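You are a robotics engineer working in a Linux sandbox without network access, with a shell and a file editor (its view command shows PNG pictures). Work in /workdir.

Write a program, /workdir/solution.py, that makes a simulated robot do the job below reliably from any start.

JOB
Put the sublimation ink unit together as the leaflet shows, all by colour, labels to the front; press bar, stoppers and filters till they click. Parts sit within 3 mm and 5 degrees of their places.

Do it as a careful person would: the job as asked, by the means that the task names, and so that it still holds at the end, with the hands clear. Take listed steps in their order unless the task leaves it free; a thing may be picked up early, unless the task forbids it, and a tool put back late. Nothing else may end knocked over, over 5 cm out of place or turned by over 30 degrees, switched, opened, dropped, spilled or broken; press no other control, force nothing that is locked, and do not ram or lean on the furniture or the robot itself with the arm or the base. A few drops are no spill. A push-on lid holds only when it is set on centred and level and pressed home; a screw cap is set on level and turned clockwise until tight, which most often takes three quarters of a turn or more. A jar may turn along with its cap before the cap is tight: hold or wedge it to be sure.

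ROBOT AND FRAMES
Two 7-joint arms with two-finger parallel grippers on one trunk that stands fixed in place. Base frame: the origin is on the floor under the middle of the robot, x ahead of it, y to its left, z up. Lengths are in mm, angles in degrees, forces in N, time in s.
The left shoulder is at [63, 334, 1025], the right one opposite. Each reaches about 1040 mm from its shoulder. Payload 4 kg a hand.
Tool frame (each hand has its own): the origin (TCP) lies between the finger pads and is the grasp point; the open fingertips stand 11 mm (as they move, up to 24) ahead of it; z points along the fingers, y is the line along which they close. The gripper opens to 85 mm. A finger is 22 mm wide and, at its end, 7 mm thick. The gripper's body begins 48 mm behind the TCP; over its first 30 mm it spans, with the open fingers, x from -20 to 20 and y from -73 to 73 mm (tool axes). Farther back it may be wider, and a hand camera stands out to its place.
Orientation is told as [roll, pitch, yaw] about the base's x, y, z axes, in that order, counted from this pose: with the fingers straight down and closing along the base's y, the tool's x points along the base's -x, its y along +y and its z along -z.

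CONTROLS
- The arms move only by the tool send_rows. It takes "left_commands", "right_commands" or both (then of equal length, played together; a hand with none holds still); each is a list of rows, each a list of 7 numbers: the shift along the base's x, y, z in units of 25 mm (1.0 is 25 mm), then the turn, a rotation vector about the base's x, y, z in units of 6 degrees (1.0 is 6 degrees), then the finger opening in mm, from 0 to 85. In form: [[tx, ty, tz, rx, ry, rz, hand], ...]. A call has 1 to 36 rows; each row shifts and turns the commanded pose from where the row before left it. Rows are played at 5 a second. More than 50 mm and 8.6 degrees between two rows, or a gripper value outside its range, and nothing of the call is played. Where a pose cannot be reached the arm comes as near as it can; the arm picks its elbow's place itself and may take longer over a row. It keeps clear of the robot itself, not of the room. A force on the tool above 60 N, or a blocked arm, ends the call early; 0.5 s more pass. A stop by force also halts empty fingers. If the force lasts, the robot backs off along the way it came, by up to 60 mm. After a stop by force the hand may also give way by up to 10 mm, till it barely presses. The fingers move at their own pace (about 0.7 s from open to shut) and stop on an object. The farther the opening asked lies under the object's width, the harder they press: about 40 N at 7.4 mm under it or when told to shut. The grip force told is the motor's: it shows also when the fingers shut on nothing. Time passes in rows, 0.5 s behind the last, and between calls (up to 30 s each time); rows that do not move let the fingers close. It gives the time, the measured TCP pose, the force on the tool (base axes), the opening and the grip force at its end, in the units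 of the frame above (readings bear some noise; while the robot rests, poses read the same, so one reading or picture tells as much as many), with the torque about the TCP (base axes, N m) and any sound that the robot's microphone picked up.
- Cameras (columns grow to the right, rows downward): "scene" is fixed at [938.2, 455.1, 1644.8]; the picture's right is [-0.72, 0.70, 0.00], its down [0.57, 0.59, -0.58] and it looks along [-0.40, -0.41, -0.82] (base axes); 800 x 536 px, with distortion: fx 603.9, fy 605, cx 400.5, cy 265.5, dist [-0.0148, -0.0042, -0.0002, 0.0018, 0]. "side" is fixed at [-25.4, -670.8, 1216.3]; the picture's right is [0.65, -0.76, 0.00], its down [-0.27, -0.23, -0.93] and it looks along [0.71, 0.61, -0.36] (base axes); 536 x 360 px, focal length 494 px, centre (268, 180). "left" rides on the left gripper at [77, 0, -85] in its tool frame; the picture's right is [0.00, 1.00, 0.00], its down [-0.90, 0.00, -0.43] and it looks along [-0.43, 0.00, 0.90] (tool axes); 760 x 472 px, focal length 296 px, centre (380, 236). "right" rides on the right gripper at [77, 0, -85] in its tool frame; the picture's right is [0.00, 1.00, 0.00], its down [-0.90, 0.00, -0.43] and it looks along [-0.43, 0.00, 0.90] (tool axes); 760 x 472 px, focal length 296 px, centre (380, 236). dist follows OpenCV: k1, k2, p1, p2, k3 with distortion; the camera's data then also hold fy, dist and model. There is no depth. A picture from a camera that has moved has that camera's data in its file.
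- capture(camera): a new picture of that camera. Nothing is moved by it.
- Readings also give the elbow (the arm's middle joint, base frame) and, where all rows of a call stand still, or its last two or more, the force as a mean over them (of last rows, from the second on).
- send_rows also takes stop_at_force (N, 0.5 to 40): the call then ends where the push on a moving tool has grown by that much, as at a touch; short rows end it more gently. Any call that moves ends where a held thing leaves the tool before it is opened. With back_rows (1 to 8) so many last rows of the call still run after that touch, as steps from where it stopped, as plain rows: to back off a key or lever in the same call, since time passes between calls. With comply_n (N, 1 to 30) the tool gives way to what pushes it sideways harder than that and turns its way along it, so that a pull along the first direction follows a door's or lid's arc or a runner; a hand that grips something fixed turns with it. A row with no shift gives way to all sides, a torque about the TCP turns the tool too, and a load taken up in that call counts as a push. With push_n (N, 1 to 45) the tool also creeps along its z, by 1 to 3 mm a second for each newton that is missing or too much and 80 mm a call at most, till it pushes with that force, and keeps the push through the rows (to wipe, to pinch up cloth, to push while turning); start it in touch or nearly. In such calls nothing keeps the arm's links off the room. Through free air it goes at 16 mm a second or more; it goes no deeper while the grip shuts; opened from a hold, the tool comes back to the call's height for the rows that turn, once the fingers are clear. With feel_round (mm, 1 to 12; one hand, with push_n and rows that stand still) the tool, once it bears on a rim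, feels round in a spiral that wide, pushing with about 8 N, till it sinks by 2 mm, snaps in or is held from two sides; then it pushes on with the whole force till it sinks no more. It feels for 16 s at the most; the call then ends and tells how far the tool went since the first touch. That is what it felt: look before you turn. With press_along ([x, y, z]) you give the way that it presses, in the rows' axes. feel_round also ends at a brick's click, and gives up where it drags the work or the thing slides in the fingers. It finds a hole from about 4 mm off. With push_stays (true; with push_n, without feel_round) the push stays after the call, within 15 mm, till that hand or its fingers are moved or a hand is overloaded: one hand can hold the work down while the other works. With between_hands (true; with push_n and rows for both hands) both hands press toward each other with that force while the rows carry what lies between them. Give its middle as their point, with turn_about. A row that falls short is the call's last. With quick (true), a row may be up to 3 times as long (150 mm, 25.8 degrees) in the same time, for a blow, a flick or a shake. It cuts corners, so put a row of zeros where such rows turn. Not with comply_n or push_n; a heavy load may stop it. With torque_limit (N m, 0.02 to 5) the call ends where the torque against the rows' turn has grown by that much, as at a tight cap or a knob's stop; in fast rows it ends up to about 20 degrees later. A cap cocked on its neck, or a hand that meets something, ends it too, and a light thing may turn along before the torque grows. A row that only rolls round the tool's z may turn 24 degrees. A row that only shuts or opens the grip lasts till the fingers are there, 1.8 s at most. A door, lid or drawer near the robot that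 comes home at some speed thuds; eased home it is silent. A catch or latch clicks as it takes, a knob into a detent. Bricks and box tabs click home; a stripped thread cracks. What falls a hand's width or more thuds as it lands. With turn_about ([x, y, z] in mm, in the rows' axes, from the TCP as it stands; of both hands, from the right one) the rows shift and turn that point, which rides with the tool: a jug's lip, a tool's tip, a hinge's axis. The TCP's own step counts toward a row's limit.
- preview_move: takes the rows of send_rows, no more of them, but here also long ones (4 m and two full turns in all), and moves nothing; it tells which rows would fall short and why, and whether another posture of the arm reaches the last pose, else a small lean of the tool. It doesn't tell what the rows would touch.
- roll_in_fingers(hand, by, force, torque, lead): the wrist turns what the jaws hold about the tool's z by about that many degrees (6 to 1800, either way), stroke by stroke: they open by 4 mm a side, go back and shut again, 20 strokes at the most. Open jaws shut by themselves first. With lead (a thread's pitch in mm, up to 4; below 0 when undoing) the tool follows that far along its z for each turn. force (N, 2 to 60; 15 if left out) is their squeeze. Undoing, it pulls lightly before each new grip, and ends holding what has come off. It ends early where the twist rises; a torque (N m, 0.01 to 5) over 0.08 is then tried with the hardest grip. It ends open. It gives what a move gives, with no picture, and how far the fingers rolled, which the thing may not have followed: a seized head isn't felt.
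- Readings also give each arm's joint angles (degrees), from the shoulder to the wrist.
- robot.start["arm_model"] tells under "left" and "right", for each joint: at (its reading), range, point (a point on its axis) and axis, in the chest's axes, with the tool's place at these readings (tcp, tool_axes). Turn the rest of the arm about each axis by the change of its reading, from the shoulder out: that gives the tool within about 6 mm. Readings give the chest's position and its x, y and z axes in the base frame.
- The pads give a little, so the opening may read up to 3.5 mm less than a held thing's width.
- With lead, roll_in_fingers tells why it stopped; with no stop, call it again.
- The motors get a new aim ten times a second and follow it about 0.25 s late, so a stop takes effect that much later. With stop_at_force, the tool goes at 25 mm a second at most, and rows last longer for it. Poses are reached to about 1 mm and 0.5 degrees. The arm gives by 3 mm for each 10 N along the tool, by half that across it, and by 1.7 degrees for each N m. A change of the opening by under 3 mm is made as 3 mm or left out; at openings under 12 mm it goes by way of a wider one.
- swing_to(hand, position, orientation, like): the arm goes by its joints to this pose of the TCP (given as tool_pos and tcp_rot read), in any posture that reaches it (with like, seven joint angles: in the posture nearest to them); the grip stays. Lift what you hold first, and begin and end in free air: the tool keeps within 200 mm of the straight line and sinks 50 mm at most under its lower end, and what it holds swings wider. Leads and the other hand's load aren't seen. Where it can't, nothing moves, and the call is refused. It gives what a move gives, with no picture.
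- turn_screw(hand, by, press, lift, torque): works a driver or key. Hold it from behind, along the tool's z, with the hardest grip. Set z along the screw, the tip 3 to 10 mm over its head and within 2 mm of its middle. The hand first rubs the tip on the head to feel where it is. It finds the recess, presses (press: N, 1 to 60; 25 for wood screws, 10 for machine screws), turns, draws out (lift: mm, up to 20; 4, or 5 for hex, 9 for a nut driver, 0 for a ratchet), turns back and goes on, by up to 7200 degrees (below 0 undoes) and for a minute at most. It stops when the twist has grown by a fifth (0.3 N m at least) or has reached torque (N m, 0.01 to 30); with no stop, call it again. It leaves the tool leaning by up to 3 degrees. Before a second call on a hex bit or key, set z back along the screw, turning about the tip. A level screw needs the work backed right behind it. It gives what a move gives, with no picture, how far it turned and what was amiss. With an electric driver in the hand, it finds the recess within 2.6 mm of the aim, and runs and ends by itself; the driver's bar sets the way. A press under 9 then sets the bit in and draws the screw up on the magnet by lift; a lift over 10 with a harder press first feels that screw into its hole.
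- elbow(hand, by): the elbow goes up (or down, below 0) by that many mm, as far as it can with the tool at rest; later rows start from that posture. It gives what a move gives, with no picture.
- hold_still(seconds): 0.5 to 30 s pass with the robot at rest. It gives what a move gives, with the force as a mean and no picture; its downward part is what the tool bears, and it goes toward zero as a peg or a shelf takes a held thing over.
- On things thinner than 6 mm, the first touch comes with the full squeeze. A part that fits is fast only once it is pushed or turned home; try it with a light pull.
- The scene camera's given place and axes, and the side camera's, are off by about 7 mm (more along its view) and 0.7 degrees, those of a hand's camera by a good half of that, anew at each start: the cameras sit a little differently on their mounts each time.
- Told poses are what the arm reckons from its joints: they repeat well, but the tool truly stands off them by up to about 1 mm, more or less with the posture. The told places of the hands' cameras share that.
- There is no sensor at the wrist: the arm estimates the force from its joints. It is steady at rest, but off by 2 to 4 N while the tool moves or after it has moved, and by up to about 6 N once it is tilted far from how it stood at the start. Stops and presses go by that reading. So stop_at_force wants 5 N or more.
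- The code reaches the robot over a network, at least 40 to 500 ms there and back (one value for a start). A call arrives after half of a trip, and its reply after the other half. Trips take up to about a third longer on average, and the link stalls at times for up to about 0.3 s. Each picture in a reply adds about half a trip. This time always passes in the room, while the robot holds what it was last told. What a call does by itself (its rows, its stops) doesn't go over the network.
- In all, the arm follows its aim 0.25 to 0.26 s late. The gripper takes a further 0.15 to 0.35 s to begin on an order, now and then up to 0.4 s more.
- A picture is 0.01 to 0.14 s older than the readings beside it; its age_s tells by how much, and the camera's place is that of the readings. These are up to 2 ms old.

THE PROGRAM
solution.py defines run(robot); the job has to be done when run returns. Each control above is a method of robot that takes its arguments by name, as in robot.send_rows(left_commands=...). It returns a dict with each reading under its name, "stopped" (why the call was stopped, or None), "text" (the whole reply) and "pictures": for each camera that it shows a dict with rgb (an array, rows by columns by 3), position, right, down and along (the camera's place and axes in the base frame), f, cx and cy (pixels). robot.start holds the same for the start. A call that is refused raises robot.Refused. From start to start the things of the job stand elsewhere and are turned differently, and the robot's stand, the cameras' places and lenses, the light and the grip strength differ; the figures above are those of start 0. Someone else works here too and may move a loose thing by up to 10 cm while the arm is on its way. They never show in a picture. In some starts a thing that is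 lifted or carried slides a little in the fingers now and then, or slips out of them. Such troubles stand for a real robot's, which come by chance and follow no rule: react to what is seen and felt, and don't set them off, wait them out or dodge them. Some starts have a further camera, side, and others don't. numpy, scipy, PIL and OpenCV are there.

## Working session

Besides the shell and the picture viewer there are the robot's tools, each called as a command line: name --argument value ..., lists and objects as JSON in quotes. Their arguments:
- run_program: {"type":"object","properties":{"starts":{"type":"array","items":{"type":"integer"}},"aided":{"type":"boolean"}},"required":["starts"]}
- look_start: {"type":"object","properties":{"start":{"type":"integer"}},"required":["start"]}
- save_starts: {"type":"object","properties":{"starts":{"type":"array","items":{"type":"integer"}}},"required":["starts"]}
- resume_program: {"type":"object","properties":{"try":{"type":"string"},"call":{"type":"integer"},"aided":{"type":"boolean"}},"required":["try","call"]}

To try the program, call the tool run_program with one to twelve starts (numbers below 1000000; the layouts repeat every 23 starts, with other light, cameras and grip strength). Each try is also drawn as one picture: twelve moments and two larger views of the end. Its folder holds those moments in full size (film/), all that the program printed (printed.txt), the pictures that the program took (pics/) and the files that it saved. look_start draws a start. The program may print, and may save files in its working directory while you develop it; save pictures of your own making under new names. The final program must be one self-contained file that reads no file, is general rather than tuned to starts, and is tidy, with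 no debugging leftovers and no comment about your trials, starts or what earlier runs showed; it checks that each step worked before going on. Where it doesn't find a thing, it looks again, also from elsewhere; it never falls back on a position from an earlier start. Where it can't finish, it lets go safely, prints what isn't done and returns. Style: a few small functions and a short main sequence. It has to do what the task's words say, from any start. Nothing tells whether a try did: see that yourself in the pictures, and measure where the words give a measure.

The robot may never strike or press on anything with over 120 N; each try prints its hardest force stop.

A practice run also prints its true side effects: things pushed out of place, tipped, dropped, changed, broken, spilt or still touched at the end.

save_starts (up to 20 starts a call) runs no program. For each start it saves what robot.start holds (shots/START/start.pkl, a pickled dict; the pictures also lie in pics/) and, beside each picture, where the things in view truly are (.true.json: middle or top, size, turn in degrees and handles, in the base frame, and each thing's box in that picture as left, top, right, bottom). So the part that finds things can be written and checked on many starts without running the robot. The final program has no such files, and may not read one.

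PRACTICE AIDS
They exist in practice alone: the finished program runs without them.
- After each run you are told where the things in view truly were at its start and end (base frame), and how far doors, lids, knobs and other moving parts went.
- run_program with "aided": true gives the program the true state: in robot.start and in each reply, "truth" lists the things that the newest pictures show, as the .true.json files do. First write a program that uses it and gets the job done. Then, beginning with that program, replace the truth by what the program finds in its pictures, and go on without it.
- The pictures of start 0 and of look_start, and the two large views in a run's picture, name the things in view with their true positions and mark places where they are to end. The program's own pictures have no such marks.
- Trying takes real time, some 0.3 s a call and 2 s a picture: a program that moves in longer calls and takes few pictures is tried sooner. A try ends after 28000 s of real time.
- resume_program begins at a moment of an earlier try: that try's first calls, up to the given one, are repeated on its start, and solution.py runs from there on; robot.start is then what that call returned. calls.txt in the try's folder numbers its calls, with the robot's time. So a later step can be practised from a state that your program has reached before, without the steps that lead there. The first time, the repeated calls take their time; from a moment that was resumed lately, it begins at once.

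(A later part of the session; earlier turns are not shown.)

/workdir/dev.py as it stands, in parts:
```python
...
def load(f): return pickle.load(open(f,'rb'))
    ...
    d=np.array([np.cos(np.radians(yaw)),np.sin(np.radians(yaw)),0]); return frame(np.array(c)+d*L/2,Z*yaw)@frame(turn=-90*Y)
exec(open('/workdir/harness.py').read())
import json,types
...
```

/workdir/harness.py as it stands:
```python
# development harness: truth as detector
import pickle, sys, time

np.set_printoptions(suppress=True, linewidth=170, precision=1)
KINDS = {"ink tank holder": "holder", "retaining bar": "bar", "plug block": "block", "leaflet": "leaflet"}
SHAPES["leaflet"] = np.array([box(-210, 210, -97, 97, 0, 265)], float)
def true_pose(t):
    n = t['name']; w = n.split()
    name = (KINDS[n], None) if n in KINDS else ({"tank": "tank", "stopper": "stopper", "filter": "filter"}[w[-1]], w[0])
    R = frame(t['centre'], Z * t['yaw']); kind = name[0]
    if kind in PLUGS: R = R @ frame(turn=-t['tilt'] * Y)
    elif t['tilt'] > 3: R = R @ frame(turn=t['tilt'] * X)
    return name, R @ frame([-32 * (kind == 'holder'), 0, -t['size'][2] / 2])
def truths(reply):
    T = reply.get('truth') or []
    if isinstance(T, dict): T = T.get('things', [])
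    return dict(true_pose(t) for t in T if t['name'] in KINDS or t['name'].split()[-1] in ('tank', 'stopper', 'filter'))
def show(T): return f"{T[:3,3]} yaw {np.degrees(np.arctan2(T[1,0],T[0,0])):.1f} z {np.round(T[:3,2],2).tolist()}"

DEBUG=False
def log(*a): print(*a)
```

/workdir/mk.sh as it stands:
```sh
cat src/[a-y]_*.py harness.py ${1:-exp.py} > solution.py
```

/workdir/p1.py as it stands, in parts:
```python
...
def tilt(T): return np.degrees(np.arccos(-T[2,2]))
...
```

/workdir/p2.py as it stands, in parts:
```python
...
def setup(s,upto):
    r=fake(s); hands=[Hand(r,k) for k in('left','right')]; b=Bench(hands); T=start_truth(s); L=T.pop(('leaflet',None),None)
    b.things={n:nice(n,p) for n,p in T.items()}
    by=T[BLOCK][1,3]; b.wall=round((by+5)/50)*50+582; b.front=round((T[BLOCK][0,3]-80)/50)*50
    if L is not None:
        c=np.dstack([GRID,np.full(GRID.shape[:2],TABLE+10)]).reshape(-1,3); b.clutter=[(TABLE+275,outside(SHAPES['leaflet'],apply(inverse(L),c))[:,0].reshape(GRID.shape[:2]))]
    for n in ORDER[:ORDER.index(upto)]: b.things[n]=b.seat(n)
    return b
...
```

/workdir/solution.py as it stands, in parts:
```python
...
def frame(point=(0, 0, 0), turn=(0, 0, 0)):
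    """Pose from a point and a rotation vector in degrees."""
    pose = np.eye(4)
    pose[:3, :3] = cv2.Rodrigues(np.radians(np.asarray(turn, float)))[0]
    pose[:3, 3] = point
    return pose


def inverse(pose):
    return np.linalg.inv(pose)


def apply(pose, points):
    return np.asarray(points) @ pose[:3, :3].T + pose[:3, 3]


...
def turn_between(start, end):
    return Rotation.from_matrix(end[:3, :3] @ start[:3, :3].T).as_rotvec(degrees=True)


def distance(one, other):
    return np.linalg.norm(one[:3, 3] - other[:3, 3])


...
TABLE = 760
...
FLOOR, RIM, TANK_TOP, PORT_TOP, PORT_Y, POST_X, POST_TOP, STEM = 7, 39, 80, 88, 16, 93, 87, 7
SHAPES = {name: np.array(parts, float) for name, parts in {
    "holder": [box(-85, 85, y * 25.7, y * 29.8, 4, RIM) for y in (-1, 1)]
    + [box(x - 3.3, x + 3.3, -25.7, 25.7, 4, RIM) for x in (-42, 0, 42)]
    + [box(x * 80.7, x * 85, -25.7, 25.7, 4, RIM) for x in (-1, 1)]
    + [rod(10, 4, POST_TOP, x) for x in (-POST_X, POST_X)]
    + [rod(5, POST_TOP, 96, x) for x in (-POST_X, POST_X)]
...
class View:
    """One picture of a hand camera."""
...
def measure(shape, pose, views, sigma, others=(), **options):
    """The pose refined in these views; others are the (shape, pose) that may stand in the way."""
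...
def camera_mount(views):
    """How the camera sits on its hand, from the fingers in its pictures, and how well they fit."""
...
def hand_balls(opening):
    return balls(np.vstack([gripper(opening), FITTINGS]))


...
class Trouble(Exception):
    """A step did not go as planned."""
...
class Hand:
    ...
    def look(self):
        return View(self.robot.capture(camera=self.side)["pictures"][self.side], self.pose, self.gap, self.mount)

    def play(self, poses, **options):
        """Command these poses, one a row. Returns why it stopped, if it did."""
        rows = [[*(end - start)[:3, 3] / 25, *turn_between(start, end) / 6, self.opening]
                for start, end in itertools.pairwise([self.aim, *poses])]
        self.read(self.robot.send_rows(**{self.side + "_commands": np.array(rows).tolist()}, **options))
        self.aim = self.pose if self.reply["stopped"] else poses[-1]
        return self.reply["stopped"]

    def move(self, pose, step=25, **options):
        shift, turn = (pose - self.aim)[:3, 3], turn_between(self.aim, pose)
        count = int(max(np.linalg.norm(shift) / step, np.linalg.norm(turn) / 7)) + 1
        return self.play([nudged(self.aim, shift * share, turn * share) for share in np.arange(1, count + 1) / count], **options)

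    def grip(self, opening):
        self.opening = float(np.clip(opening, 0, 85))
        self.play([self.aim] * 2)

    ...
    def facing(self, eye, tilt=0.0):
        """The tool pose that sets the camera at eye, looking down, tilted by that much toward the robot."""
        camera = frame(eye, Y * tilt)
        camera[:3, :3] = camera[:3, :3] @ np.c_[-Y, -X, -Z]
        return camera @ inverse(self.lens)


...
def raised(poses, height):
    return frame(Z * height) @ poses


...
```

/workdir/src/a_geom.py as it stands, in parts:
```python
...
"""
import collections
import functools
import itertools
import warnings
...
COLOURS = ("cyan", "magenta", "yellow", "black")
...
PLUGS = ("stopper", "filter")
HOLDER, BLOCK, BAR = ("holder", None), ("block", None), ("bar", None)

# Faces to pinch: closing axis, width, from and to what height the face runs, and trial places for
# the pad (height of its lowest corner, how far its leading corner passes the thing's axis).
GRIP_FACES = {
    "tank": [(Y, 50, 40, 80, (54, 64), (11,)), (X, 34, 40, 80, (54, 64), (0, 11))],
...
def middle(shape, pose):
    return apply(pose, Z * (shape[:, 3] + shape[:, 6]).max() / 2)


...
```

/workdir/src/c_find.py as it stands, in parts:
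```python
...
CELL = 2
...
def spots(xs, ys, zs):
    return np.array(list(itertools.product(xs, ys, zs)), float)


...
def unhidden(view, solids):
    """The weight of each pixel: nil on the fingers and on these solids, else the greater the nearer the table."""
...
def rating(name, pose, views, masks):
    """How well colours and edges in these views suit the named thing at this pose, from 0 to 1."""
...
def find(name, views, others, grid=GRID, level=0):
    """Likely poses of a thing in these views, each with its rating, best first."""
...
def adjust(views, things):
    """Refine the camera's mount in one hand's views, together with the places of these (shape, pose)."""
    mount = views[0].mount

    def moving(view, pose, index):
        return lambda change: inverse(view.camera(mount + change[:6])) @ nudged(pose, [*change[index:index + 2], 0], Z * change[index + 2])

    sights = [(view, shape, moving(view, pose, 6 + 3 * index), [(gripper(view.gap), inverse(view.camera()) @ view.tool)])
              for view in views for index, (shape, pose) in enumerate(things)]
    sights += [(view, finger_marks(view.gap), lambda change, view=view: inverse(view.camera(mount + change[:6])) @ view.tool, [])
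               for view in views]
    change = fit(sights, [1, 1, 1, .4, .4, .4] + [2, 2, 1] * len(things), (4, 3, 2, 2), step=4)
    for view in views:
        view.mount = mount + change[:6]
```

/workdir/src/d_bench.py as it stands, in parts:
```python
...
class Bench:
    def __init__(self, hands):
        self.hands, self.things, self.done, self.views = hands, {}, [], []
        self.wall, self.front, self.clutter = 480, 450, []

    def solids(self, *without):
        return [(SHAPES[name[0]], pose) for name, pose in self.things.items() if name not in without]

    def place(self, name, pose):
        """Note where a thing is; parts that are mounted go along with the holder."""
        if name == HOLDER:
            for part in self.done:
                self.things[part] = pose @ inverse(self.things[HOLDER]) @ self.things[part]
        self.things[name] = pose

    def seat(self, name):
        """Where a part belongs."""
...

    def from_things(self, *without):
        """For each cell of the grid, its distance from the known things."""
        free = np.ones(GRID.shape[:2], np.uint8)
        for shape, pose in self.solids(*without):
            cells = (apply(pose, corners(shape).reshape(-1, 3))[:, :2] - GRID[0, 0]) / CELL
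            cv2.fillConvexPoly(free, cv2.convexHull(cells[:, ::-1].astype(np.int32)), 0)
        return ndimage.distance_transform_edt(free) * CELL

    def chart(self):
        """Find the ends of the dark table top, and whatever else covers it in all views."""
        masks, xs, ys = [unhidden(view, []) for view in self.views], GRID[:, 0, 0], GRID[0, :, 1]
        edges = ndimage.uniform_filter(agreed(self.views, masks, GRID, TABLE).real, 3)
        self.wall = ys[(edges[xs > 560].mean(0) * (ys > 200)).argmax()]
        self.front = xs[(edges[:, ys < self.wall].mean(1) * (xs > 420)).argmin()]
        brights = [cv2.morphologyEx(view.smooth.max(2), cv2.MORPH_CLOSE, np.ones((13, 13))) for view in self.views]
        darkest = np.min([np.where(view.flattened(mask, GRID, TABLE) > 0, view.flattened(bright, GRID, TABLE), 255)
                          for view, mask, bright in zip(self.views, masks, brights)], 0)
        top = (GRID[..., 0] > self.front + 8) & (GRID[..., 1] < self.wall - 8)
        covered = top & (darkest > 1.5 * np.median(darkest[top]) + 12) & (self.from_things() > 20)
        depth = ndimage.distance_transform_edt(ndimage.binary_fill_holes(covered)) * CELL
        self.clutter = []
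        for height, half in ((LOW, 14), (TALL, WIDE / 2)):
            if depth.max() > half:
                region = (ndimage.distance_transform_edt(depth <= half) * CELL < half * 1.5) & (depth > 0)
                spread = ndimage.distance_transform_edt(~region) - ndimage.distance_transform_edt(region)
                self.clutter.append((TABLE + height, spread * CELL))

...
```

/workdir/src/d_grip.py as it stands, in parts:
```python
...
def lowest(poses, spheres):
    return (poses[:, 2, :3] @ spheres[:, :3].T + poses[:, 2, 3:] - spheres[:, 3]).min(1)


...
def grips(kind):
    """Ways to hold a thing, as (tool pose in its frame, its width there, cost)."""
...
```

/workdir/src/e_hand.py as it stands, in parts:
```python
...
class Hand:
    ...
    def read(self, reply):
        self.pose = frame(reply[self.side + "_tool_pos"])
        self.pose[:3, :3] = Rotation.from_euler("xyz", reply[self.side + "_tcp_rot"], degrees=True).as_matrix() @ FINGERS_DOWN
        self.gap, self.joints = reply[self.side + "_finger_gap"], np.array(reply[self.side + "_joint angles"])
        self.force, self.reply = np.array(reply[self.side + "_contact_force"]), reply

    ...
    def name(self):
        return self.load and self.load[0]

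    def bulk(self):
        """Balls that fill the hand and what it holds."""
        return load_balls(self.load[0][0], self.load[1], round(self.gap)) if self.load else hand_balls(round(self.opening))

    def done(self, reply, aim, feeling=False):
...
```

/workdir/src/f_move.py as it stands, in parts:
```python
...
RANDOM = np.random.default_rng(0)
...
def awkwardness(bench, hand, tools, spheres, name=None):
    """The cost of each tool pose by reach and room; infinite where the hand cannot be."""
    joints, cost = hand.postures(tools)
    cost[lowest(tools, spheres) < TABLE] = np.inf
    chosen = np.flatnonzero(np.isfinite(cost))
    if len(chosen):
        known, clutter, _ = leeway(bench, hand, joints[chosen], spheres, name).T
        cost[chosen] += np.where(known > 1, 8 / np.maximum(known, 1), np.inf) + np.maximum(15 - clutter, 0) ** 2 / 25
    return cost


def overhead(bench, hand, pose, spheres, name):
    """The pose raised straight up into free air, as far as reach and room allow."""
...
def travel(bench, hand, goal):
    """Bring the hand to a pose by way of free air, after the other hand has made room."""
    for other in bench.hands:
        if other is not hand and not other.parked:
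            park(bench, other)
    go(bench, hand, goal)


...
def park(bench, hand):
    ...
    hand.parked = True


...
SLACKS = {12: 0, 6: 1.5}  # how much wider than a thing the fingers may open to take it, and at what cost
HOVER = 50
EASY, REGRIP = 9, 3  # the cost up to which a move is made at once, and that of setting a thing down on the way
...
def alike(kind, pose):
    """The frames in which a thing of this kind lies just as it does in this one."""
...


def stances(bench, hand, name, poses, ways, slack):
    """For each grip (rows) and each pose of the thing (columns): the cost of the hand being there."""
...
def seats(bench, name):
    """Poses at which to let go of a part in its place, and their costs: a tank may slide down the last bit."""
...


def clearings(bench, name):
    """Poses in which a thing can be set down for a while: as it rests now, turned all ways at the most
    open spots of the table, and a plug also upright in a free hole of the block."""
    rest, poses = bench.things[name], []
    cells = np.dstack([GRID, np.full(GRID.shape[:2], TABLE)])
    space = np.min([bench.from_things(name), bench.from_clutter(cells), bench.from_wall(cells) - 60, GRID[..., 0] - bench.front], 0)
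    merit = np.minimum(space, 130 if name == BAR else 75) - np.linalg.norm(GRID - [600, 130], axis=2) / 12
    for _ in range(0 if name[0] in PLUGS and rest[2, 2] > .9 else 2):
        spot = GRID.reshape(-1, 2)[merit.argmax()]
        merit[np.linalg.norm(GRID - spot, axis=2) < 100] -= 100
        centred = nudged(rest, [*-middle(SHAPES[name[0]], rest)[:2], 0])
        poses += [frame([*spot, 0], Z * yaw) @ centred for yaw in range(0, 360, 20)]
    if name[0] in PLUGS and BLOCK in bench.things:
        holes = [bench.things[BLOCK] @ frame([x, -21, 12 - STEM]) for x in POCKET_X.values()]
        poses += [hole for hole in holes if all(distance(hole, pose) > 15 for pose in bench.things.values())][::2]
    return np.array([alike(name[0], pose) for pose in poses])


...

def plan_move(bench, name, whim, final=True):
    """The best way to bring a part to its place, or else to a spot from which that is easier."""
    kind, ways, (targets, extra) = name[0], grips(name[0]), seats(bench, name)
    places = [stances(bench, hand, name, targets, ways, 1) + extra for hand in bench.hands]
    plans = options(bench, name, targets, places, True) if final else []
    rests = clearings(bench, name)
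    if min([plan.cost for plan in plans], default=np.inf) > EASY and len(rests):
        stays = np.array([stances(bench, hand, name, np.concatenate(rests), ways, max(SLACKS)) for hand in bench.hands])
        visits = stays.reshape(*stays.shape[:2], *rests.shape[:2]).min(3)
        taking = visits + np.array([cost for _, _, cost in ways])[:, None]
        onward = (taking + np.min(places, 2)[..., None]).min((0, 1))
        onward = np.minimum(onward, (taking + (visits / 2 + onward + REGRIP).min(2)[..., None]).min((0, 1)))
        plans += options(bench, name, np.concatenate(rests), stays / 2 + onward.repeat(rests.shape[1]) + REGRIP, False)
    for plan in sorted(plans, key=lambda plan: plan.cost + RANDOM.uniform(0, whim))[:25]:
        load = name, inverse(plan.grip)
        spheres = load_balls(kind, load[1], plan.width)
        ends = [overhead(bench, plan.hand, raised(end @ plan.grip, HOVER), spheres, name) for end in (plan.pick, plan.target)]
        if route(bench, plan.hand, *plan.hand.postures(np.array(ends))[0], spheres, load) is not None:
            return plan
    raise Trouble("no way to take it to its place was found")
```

```bash
cd /workdir && python - <<'E'
p='src/d_bench.py'; s=open(p).read()
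s=s.replace('''    def from_things(''','''    def ahead(self, name):
        """The bench as it will be when this part's turn has come."""
        later = copy.copy(self)
        later.things = dict(self.things)
        for part in ORDER[:ORDER.index(name)]:
            if part not in self.done:
                later.things[part] = later.seat(part)
        return later

    def from_things(''')
open(p,'w').write(s)
p='src/a_geom.py'; s=open(p).read()
s=s.replace("import collections\n","import collections\nimport copy\n")
s=s.replace('''("bar", None)

''','''("bar", None)
TANKS = [("tank", colour) for colour in COLOURS]
ORDER = [*TANKS, BAR, *itertools.product(PLUGS, ("magenta", "yellow", "cyan", "black"))]

''')
open(p,'w').write(s)
p='src/f_move.py'; s=open(p).read()
s=s.replace('''    kind, ways, (targets, extra) = name[0], grips(name[0]), seats(bench, name)
    places = [stances(bench, hand, name, targets, ways, 1) + extra for hand in bench.hands]''','''    kind, ways, later = name[0], grips(name[0]), bench.ahead(name)
    targets, extra = seats(later, name)
    places = [stances(later, hand, name, targets, ways, 1) + extra for hand in bench.hands]''')
s=s.replace('''def plan_move(''','''def hemmed_in(bench, name):
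    """Whether a plug will be hard to get at once the parts before it are in their places."""
    later, ways = bench.ahead(name), grips(name[0])
    return min(stances(later, hand, name, alike(name[0], later.things[name]), ways, max(SLACKS)).min() for hand in bench.hands) > 6


def plan_move(''')
open(p,'w').write(s)
E
cat > p5.py <<'E'
from p2 import *
for s in range(23):
    b=setup(s,ORDER[0])
    for n in ORDER[5:]:
        if hemmed_in(b,n):
            try: p=plan_move(b,n,0,False); print(s,n,b.things[n][:2,3],'%s%.0f/%.0f>%.0f'%(p.hand.side[0].upper(),p.cost,tilt(p.pick@p.grip),tilt(p.target@p.grip)),p.width,p.slack,p.target[:3,3])
            except Trouble as e: print(s,n,b.things[n][:2,3],e)
b=setup(8,BAR); ways=grips('bar'); n=BAR; print(show(b.things[n]),b.things[n][:3,0])
for h in b.hands:
    pk=stances(b,h,n,alike(n[0],b.things[n]),ways,12).min(1); pl=stances(b,h,n,seats(b,n)[0],ways,1).min(1)
    print(h.side,'pick',[(round(tilt(g)),round(c)) for (g,_,_),c in zip(ways,pk) if c<1e3]); print('   both',[(round(tilt(g)),round(c)) for (g,_,_),c in zip(ways,pl+pk) if c<1e3])
E
export OMP_NUM_THREADS=1 OPENBLAS_NUM_THREADS=1; python p5.py
```

```text
10 ('filter', 'black') [708.5 -58.1] R26/0>15 30 12 [738.7 -56.9 768.5]
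11 ('filter', 'yellow') [673.3 -94.9] L173/15>30 30 12 [861.7  81.4 768.5]
13 ('stopper', 'cyan') [751.9  29. ] L14/15>15 20 12 [805. 237. 767.]
16 ('filter', 'yellow') [740.6  34.4] no way to take it to its place was found
21 ('stopper', 'black') [742.3 -21.2] L11/25>25 14 12 [755.8 249.9 767. ]
22 ('stopper', 'black') [754.1 124.8] L14/15>0 20 12 [684.1 313.7 767. ]
[525.2 149.2 768.6] yaw -77.0 z [-0.96, -0.22, -0.19] [ 0.2 -1.   0. ]
left pick []
   both []
right pick []
   both []
```

```bash
cd /workdir && python - <<'E'
p='src/f_move.py'; s=open(p).read()
s=s.replace("cost[lowest(tools, spheres) < TABLE] = np.inf","cost[lowest(tools, spheres) < TABLE - .7] = np.inf")
s=s.replace("    merit = np.minimum(space, 130 if name == BAR else 75) - np.linalg.norm(GRID - [600, 130], axis=2) / 12\n",
"    merit = np.minimum(space, 130 if name == BAR else 70) - np.linalg.norm(GRID - [580, 130], axis=2) / 12 - np.maximum(GRID[..., 0] - 660, 0)\n")
s=s.replace("else 2):","else 3):").replace("for yaw in range(0, 360, 20)]","for yaw in range(0, 360, 24)]")
open(p,'w').write(s)
E
cat >> p5.py <<'E'
n=('filter','yellow'); b=setup(16,ORDER[0]); ways=grips(n[0])
for h in b.hands:
    pk=stances(b,h,n,alike(n[0],b.things[n]),ways,6).min(1); print(h.side,'pick',[(round(tilt(g)),w,round(c)) for (g,w,_),c in zip(ways,pk) if c<1e3])
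E
export OMP_NUM_THREADS=1 OPENBLAS_NUM_THREADS=1; python p5.py
```

```text
10 ('filter', 'black') [708.5 -58.1] R20/55>55 17 12 [536.3 135.4 768.5]
11 ('filter', 'yellow') [673.3 -94.9] R28/45>30 30 6 [569.6 123.7 768.5]
13 ('stopper', 'cyan') [751.9  29. ] R13/15>15 20 12 [557.7  26.1 767. ]
16 ('filter', 'yellow') [740.6  34.4] no way to take it to its place was found
21 ('stopper', 'black') [742.3 -21.2] L11/25>25 14 12 [544.   33.9 767. ]
22 ('stopper', 'black') [754.1 124.8] L14/15>15 20 12 [561.4  25.4 767. ]
[525.2 149.2 768.6] yaw -77.0 z [-0.96, -0.22, -0.19] [ 0.2 -1.   0. ]
left pick [(65, 2), (65, 1), (65, 1), (65, 2), (80, 1), (80, 1), (80, 1), (80, 1), (90, 0), (90, 0), (90, 0), (90, 0)]
   both [(65, 4), (65, 5), (65, 5), (65, 4), (80, 3), (80, 3), (90, 4), (90, 4)]
right pick [(65, 0), (65, 0), (65, 0), (65, 0), (80, 0), (80, 0), (80, 0), (80, 0), (90, 0), (90, 0), (90, 0), (90, 0)]
   both [(65, 2), (65, 2), (65, 2), (65, 2), (80, 2), (80, 2), (80, 2), (80, 2), (90, 3), (90, 3), (90, 3), (90, 3)]
left pick [(100, 17, 2), (100, 17, 4)]
right pick []
```

```bash
cd /workdir && python - <<'E'
p='src/f_move.py'; s=open(p).read()
s=s.replace("(taking + (visits / 2 + onward + REGRIP).min(2)[..., None]).min((0, 1)))\n","(taking + (visits / 2 + onward + REGRIP).min(2)[..., None]).min((0, 1))).clip(0, 40)\n")
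open(p,'w').write(s)
p='src/d_bench.py'; s=open(p).read()
s=s.replace("self.hands, self.things, self.done, self.views = hands, {}, [], []","self.hands, self.things, self.leads, self.done = hands, {}, {}, []")
s=s.replace("def chart(self):","def chart(self, views):").replace("self.views","views")
open(p,'w').write(s)
E
cat > src/g_job.py <<'E'
# ---------------------------------------------------------------- looking about

HIGH_EYES = [(x, y, 1190) for x, y in ((540, 300), (720, 300), (720, 100), (540, 100), (540, -280), (720, -280), (720, -80), (540, -80))]
LOW_EYES = [(x, y, 1000) for x, y in ((540, -170), (700, -150), (700, 0), (540, -20), (540, 130), (710, 150), (710, 300), (540, 280))]
SURE = {"holder": .25, "block": .25, "tank": .2, "bar": .25, "stopper": .2, "filter": .2}  # the least rating to believe


def vantage(bench, hand, eye):
    """The tool pose that brings the camera nearest to eye with ease, and its cost."""
    shifts = spots([0, -40, -80], [0, -40, 40, -80, 80], [0, 30, 60, 100, 150])
    poses = np.array([hand.facing(eye + shift, np.clip((eye[0] + shift[0] - 600) / 8, 0, 15)) for shift in shifts])
    costs = awkwardness(bench, hand, poses, hand_balls(85)) * 2 + np.linalg.norm(shifts, axis=1) / 30
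    return poses[costs.argmin()], costs.min()


def look_round(bench, eyes, hands):
    """Views from these places, all by the one of the hands that suits them best."""
    eyes = np.array(eyes, float)
    hands = [hand for hand in hands if not hand.load] or [hand for hand in bench.hands if not hand.load]
    stops = {hand: [vantage(bench, hand, eye) for eye in eyes] for hand in hands}
    hand = min(hands, key=lambda hand: sum(min(cost, 50) for _, cost in stops[hand]) - hand.outward * (eyes[:, 1].mean() - 40) / 50)
    views = []
    for index, (pose, cost) in enumerate(stops[hand]):
        if cost < 20:
            hand.opening = 40.0 if index % 2 and not hand.mount.any() else 85.0
            travel(bench, hand, pose)
            views.append(hand.look())
    return views


def survey(bench, jitter):
    """Look over the whole table; note where the things that are still loose seem to be."""
    left, right = bench.hands
    high = [look_round(bench, RANDOM.normal(eyes, [jitter, jitter, 0]), [hand]) for eyes, hand in ((HIGH_EYES[:4], left), (HIGH_EYES[4:], right))]
    fresh = not left.mount.any()
    for hand, views in zip(bench.hands, high * fresh):
        views.append(hand.first_view)
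        hand.mount[:] = camera_mount(views)
    views = [view for views in high for view in views[:4]]
    loose = [name for name in [HOLDER, BLOCK, BAR, *TANKS, *sorted(ORDER[5:], key=lambda name: (name[1] == "black", name[0]) != (True, "stopper"), reverse=True)]
             if name not in bench.done + [hand.name() for hand in bench.hands]]
    bench.things = {name: pose for name, pose in bench.things.items() if name not in loose[1:]}
    spot(bench, [name for name in loose if name[0] not in PLUGS], views)
    if HOLDER not in bench.things:
        raise Trouble("the holder was not found")
    for own in high * fresh:
        adjust(own, [(SHAPES[name[0]], pose) for name, pose in bench.things.items() if name != BAR])
    bench.chart(views)
    for eyes, hand in ((LOW_EYES[:4], right), (LOW_EYES[4:], left)):
        views += look_round(bench, RANDOM.normal(eyes, [jitter, jitter, 0]), [hand])
    spot(bench, [name for name in loose if name[0] in PLUGS], views)
    bench.chart(views[:8])


def spot(bench, names, views):
    for name in names:
        found = find(name, views, bench.solids(name, *bench.done * (name == HOLDER)))
        bench.leads[name] = [pose for _, pose in found[:4]]
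        if found and found[0][0] > SURE[name[0]] * .6:
            bench.place(name, found[0][1])
        report('spot', name, found)  #D


def around(name, pose, reach):
    cell = 1 if name[0] in PLUGS else CELL
    return np.mgrid[-reach:reach:cell, -reach:reach:cell].transpose(1, 2, 0) + pose[:2, 3].round()


def inspect(bench, name):
    """Make sure of a thing's pose from close by, trying the places where it may be in turn."""
    leads = [bench.things[name]] * (name in bench.things)
    leads += [lead for lead in bench.leads.pop(name, []) if all(distance(lead, other) > 60 for other in leads)]
    for lead in leads[:3]:
        centre = middle(SHAPES[name[0]], lead)
        height = 200 if name[0] in PLUGS else 260
        views = look_round(bench, centre + [(-45, -55, height), (25, 0, height), (-45, 55, height)], bench.hands)
        others = bench.solids(name, *bench.done * (name == HOLDER))
        found = find(name, views, others, around(name, lead, 130 if name[0] in PLUGS else 230)) if views else []
        report('inspect', name, found)  #D
        if found and found[0][0] > SURE[name[0]]:
            bench.place(name, found[0][1])
            return
    raise Trouble(f"the {title(name)} was not found")


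def confirm(bench, hand, name, view, sigma):
    """Measure a thing afresh in one view; it has to be about where it was."""
    before, others = bench.things[name], bench.solids(name, hand.name())
    others += [(SHAPES[hand.name()[0]], hand.pose @ hand.load[1])] if hand.load else []
    pose = measure(SHAPES[name[0]], before, [view], sigma, others)
    score = rating(name, pose, [view], [unhidden(view, others)])
    report('confirm', name, [(score, pose)], before)  #D
    if score < SURE[name[0]] * .6 or distance(pose, before) > 8:
        raise Trouble(f"the {title(name)} is not where it was")
    bench.place(name, pose)


def check_hold(bench, hand, view):
    """Measure how the load sits in the fingers."""
    name, hold = hand.load
    pose = measure(SHAPES[name[0]], hand.pose @ hold, [view], (1, .3, 1, .5, 3, .5), bench.solids(name), hand.pose, step=1.5)
    report('hold', name, [(rating(name, pose, [view], [unhidden(view, [])]), pose)], hand.pose @ hold)  #D
    hand.load = name, inverse(hand.pose) @ pose


# ---------------------------------------------------------------- taking and putting

ENTRY = {"tank": RIM - FLOOR, "bar": 9, "stopper": STEM, "filter": STEM}  # how far each part goes in


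def title(name):
    return " ".join(filter(None, name[::-1]))


def take(bench, name, plan):
    hand, spin = plan.hand, inverse(bench.things[name]) @ plan.pick
    hand.opening = float(plan.width + plan.slack)
    travel(bench, hand, raised(plan.pick @ plan.grip, HOVER))
    confirm(bench, hand, name, hand.look(), (2, 2, 0, 0, 0, 0 if name[0] in PLUGS and plan.pick[2, 2] > .9 else 3))
    tool = bench.things[name] @ spin @ plan.grip
    hand.move(raised(tool, 30))
    hand.move(tool, stop_at_force=8)
    if hand.pose[2, 3] > tool[2, 3] + 2.5:
        raise Trouble("the fingers met something")
    hold = inverse(plan.grip)
    hold[[0, 2], 3] = (inverse(hand.pose) @ bench.things[name] @ spin)[[0, 2], 3]
    hand.grip(plan.width - 9)
    if not -3.5 < hand.gap - plan.width < 2:
        raise Trouble("the fingers did not close on it")
    hand.load = name, hold
    hand.move(raised(hand.aim, HOVER))


def line_up(bench, hand, base, target, entry):
    """Bring the load over a target that goes with the thing base, looking at both on the way down.
    Returns the tool pose that sets it there."""
    within = inverse(bench.things[base]) @ target
    for height in (entry + 35, entry + 8):
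        tool = bench.things[base] @ within @ inverse(hand.load[1])
        if height > entry + 20:
            travel(bench, hand, raised(tool, height))
        else:
            hand.move(raised(tool, height))
        view = hand.look()
        check_hold(bench, hand, view)
        confirm(bench, hand, base, view, (2, 2, 0, 0, 0, 1))
    tool = bench.things[base] @ within @ inverse(hand.load[1])
    hand.move(raised(tool, entry + 3))
    log('   aim error', (raised(tool, entry + 3) - hand.pose)[:3, 3], turn_between(hand.pose, tool))  #D
    return tool


def sink(hand, tool, slack):
    """Lower the load till it is in; where it lands on a rim, feel round for the hole."""
    hand.move(raised(tool, -1), step=10, stop_at_force=8)
    log('   sunk to %.1f' % (hand.pose[2, 3] - tool[2, 3]), hand.force)  #D
    if hand.pose[2, 3] > tool[2, 3] + slack:
        hand.play([hand.aim] * 2, push_n=12, feel_round=4, press_along=[0, 0, -1])
        log('   felt to %.1f' % (hand.pose[2, 3] - tool[2, 3]), (hand.pose - tool)[:2, 3], hand.reply['text'][-400:])  #D
        hand.aim = hand.pose
    if hand.pose[2, 3] > tool[2, 3] + slack:
        raise Trouble("it did not go in")


def press(hand):
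    """Press straight down till it clicks."""
    for _ in range(10):
        hand.play([raised(hand.aim, -1.5)] * 2)
        log('   press z %.1f aim %.1f' % (hand.pose[2, 3], hand.aim[2, 3]), hand.force, hand.reply.get('heard'))  #D
        if hand.reply.get("heard"):
            return True
        if hand.force[2] > 42:
            break
    return False


def let_go(hand, slack):
    hand.move(hand.pose)
    hand.load = None
    hand.grip(max(hand.gap + slack, 13))
    hand.move(raised(hand.aim, HOVER))


def put(bench, name, plan):
    """Bring the load to its place and press it home."""
    hand, kind = plan.hand, name[0]
    early = plan.target[2, 3] - bench.seat(name)[2, 3]
    tool = line_up(bench, hand, ("tank", name[1]) if kind in PLUGS else HOLDER, plan.target, ENTRY[kind] - early)
    sink(hand, tool, 4 if kind == "tank" else ENTRY[kind] - 1.5)
    clicked = kind == "tank" or press(hand)
    let_go(hand, 5)
    bench.things[name] = bench.seat(name)
    view = hand.look()
    pose = measure(SHAPES[kind], bench.things[name], [view], (.3, .3, 3, 0, 0, 0), bench.solids(name))
    report('seated', name, [(rating(name, pose, [view], [unhidden(view, [])]), pose)], bench.things[name])  #D
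    if not clicked:
        log('   NO CLICK')  #D
    bench.done.append(name)


def set_down(bench, name, plan):
    """Leave the load on the table or in the block, to take it up again another way."""
    hand = plan.hand
    if name[0] in PLUGS and plan.target[2, 2] > .9:
        sink(hand, line_up(bench, hand, BLOCK, plan.target, STEM), 3)
    else:
        tool = plan.target @ inverse(hand.load[1])
        travel(bench, hand, raised(tool, 25))
        hand.move(raised(tool, -2), step=10, stop_at_force=6)
    let_go(hand, 12)
    bench.things[name] = plan.target


def shift(bench, name, whim, final=True):
    inspect(bench, name)
    plan = plan_move(bench, name, whim, final)
    log(title(name), 'plan', plan.hand.side, 'cost %.1f' % plan.cost, plan.width, plan.slack, 'tilts %.0f %.0f' % tuple(np.degrees(np.arccos(-(p @ plan.grip)[2, 2])) for p in (plan.pick, plan.target)), 'final' if plan.final else plan.target[:3, 3], 't %.0f' % plan.hand.reply['clock'])  #D
    take(bench, name, plan)
    (put if plan.final else set_down)(bench, name, plan)


def back_off(bench):
    for hand in bench.hands:
        if not hand.parked:
            hand.aim = hand.pose
            if hand.load:
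                raise SystemExit  #D
            hand.grip(hand.gap + 6)
            hand.move(overhead(bench, hand, hand.aim, hand.bulk(), None))


def install(bench, name):
    troubles = 0
    for _ in range(8):
        try:
            shift(bench, name, troubles)
            if name in bench.done:
                return
        except (Trouble, bench.hands[0].robot.Refused) as trouble:
            print(f"{title(name)}: {trouble}")
            log('TROUBLE', title(name), trouble)  #D
            troubles += 1
            back_off(bench)
            if troubles % 2 == 0:
                survey(bench, 25)
    raise Trouble(f"the {title(name)} could not be put in")


def run(robot):
    bench = Bench([Hand(robot, side) for side in ("left", "right")])
    dev_start(bench)  #D
    try:
        survey(bench, 0)
        for name in ORDER[5:]:
            if name in bench.things and hemmed_in(bench, name):
                shift(bench, name, 0, False)
        for name in ORDER:
            install(bench, name)
    except (Trouble, SystemExit) as trouble:
        print("Not done:", ", ".join(title(name) for name in ORDER if name not in bench.done), "-", trouble)
    for hand in bench.hands:
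        park(bench, hand)


E
python - <<'E'
p='/workdir/src/c_find.py'; s=open(p).read()
s=s.replace("    mount = views[0].mount\n","    mount = views[0].mount.copy()\n").replace("    for view in views:\n        view.mount = mount + change[:6]\n","    views[0].mount += change[:6]\n")
open(p,'w').write(s)
p='/workdir/harness.py'; s=open(p).read()
s=s[:s.index("\nDEBUG=False")]+'''
DEBUG=False
class DEV: log=None; n=0; truth={}; last={}
def log(*a):
    if DEV.log: print(*a,file=DEV.log,flush=True)
def dev_start(bench): DEV.log=open('log.txt','w'); DEV.moves=open('moves.txt','w'); DEV.truth=truths(bench.hands[0].robot.start); DEV.bench=bench
def dev_look(hand):
    rep=hand.robot.capture(camera=hand.side); pic=rep['pictures'][hand.side]; v=View(pic,hand.pose,hand.gap,hand.mount)
    DEV.last=truths(rep); DEV.truth.update(DEV.last); b=DEV.bench
    pickle.dump(dict(pic={**pic,'rgb':cv2.imencode('.png',pic['rgb'])[1]},tool=hand.pose,gap=hand.gap,mount=hand.mount.copy(),truth=dict(DEV.truth),side=hand.side,things=dict(b.things),load=hand.load,done=list(b.done)),open('w%03d.pkl'%DEV.n,'wb')); DEV.n+=1; return v
def state(hand):
    r=hand.reply; extra={k:v for k,v in r.items() if not any(k.endswith(e) for e in('tool_pos','tcp_rot','contact_force','torque','finger_gap','finger_force','angles','elbow','mean force','z of')) and k not in('text','pictures','truth','clock','chest position','chest axes') and v}
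    if DEV.log: print(f"w{DEV.n} {hand.side[0]} t {r['clock']} p {hand.pose[:3,3]} aim-p {(hand.aim-hand.pose)[:3,3]} F {hand.force} gap {hand.gap} ff {r[hand.side+'_finger_force']} q {np.round(hand.joints).astype(int).tolist()}",extra or '',file=DEV.moves,flush=True)
def err(n,p,t):
    c=Z*(SHAPES[n[0]][:,3]+SHAPES[n[0]][:,6]).max()/2; d=apply(p,c)-apply(t,c)
    if n[0] in PLUGS: a=np.degrees(np.arccos(np.clip(p[:3,2]@t[:3,2],-1,1)))
    else: a=min(np.linalg.norm(turn_between(q,t)) for q in ([p] if n[0] in('tank','holder') else [p,p@frame(turn=Z*180)]))
    return d,a
def report(tag,name,found,before=None):
    t=DEV.truth.get(name); s=f'  w{DEV.n-1} {tag} {title(name)}'
    for i,(r,p) in enumerate(found[:3]):
        s+=' | %.2f'%r
        if t is not None: d,a=err(name,p,t); s+=' err %s %.1f'%(d,a) if i==0 else ' (%.0f %.0f)'%(np.linalg.norm(d),a)
        elif i==0: s+=' '+show(p)
        if before is not None: d,a=err(name,p,before); s+=' moved %s %.1f'%(d,a)
    log(s)
'''
open(p,'w').write(s)
E
echo 'cat src/[a-y]_*.py harness.py $1 > solution.py' > mk.sh; sh mk.sh; python -c "import solution"; wc -l solution.py
```

```text
1278 solution.py
```

run_program --starts '[1,2]' --aided true

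```text
start 1: the program ran to its end; ended at 616 s after 405 calls; force stops 0; side effects: ink plug yellow is still touched; picture: runs/015_start1/film.png
truly, at the start (base frame, mm): ink tank holder middle [691.0, 38.0, 808.0], turned -90.0 degrees; cyan ink tank middle [585.0, 225.0, 804.0], turned -86.0 degrees; magenta ink tank middle [738.0, 364.0, 804.0], turned -138.0 degrees; yellow ink tank middle [742.0, 257.0, 804.0], turned -81.0 degrees; black ink tank middle [595.0, 327.0, 804.0], turned 96.0 degrees; retaining bar middle [575.0, 108.0, 779.0], turned -62.0 degrees; cyan fill stopper middle [715.0, -152.0, 767.0], turned -28.0 degrees; magenta fill stopper middle [579.0, -20.0, 775.0], turned -89.0 degrees; yellow fill stopper middle [532.0, -167.0, 767.0], turned 11.0 degrees; black fill stopper middle [673.0, -150.0, 767.0], turned 40.0 degrees; cyan air filter middle [519.0, -68.0, 768.0], turned 50.0 degrees; magenta air filter middle [752.0, -84.0, 768.0], turned 117.0 degrees; yellow air filter middle [521.0, -17.0, 768.0], turned -72.0 degrees; black air filter middle [623.0, -103.0, 780.0], turned -89.0 degrees; leaflet middle [693.0, -435.0, 893.0], turned -104.0 degrees; plug block middle [601.0, -83.0, 766.0], turned -89.0 degrees
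truly, at the end (base frame, mm): ink tank holder middle [691.0, 38.0, 808.0], turned -90.0 degrees; cyan ink tank middle [690.0, 133.0, 811.0], turned -90.0 degrees; magenta ink tank middle [691.0, 90.0, 811.0], turned -90.0 degrees; yellow ink tank middle [690.0, 48.0, 811.0], turned -90.0 degrees; black ink tank middle [691.0, 7.0, 811.0], turned -90.0 degrees; retaining bar middle [690.0, 70.0, 868.0], turned -90.0 degrees; cyan fill stopper middle [715.0, -152.0, 767.0], turned -28.0 degrees; magenta fill stopper middle [675.0, 90.0, 860.0], turned -149.0 degrees; yellow fill stopper middle [345.0, 309.0, 1101.0], turned -164.0 degrees; black fill stopper middle [673.0, -150.0, 767.0], turned 40.0 degrees; cyan air filter middle [519.0, -68.0, 768.0], turned 50.0 degrees; magenta air filter middle [752.0, -84.0, 768.0], turned 117.0 degrees; yellow air filter middle [521.0, -17.0, 768.0], turned -72.0 degrees; black air filter middle [623.0, -103.0, 780.0], turned -89.0 degrees
truly, parts that move: sticky roll turns from 0 (shut) to 360 (open) degrees: 0 at the start, 0 to 0 on the way, 0 at the end
cyan tank: it slipped out of the fingers
bar: the fingers did not close on it
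yellow stopper: it found no way there; nothing moved
Not done: yellow stopper, cyan stopper, black stopper, magenta filter, yellow filter, cyan filter, black filter -

start 2: the program crashed; ended at 831 s after 454 calls; force stops 0; side effects: ink plug magenta is still touched; picture: runs/015_start2/film.png
truly, at the start (base frame, mm): ink tank holder middle [691.0, 138.0, 808.0], turned -90.0 degrees; cyan ink tank middle [572.0, 328.0, 804.0], turned -81.0 degrees; magenta ink tank middle [718.0, 397.0, 804.0], turned -124.0 degrees; yellow ink tank middle [720.0, 324.0, 804.0], turned 77.0 degrees; black ink tank middle [617.0, 448.0, 804.0], turned -52.0 degrees; retaining bar middle [575.0, 208.0, 779.0], turned -62.0 degrees; cyan fill stopper middle [754.0, -56.0, 767.0], turned -37.0 degrees; magenta fill stopper middle [516.0, 327.0, 767.0], turned 15.0 degrees; yellow fill stopper middle [517.0, -5.0, 767.0], turned -33.0 degrees; black fill stopper middle [761.0, 47.0, 767.0], turned 168.0 degrees; cyan air filter middle [611.0, 27.0, 780.0], turned -92.0 degrees; magenta air filter middle [701.0, -55.0, 768.0], turned -83.0 degrees; yellow air filter middle [517.0, -151.0, 768.0], turned 129.0 degrees; black air filter middle [655.0, -40.0, 768.0], turned -99.0 degrees; leaflet middle [693.0, -335.0, 893.0], turned -104.0 degrees; plug block middle [589.0, 6.0, 766.0], turned -92.0 degrees
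truly, at the end (base frame, mm): ink tank holder middle [691.0, 138.0, 808.0], turned -90.0 degrees; cyan ink tank middle [690.0, 233.0, 811.0], turned -90.0 degrees; magenta ink tank middle [690.0, 190.0, 811.0], turned -90.0 degrees; yellow ink tank middle [690.0, 148.0, 811.0], turned -90.0 degrees; black ink tank middle [690.0, 106.0, 811.0], turned -90.0 degrees; retaining bar middle [690.0, 170.0, 868.0], turned -90.0 degrees; cyan fill stopper middle [754.0, -56.0, 767.0], turned -37.0 degrees; magenta fill stopper middle [516.0, 327.0, 917.0], turned 105.0 degrees; yellow fill stopper middle [517.0, -5.0, 767.0], turned -33.0 degrees; black fill stopper middle [761.0, 47.0, 767.0], turned 168.0 degrees; cyan air filter middle [611.0, 27.0, 780.0], turned -92.0 degrees; magenta air filter middle [701.0, -55.0, 768.0], turned -83.0 degrees; yellow air filter middle [517.0, -151.0, 768.0], turned 129.0 degrees; black air filter middle [655.0, -40.0, 768.0], turned -99.0 degrees; plug block middle [589.0, 6.0, 766.0], turned -92.0 degrees; flower transfer middle [870.0, 320.0, 760.0], its own corners [[815.0, 364.0, 760.0], [826.0, 265.0, 760.0], [925.0, 275.0, 760.0], [915.0, 375.0, 760.0]], 100% lying open
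truly, parts that move: sticky roll turns from 0 (shut) to 360 (open) degrees: 0 at the start, 0 to 0 on the way, 0 at the end
bar: the fingers did not close on it
bar: the fingers did not close on it
bar: the fingers did not close on it
magenta stopper: it found no way there; nothing moved
Not done: magenta stopper, yellow stopper, cyan stopper, black stopper, magenta filter, yellow filter, cyan filter, black filter - 
Traceback (most recent call last):
  File "solution.py", line 1232, in run
    park(bench, hand)
    ~~~~^^^^^^^^^^^^^
  File "solution.py", line 874, in park
    go(bench, hand, levelled(hand.facing([380, 310 * hand.outward, 1230]), hand.load))
    ~~^^^^^^^^^^^^^^^^^^^^^^^^^^^^^^^^^^^^^^^^^^^^^^^^^^^^^^^^^^^^^^^^^^^^^^^^^^^^^^^^
  File "solution.py", line 869, in go
    hand.swing(joints)
    ~~~~~~~~~~^^^^^^^^
  File "solution.py", line 777, in swing
    self.done(self.robot.swing_to(hand=self.side, position=pose[:3, 3].tolist(), orientation=angles.tolist(),
              ~~~~~~~~~~~~~~~~~~~^^^^^^^^^^^^^^^^^^^^^^^^^^^^^^^^^^^^^^^^^^^^^^^^^^^^^^^^^^^^^^^^^^^^^^^^^^^^
Refused: it found no way there; nothing moved
```

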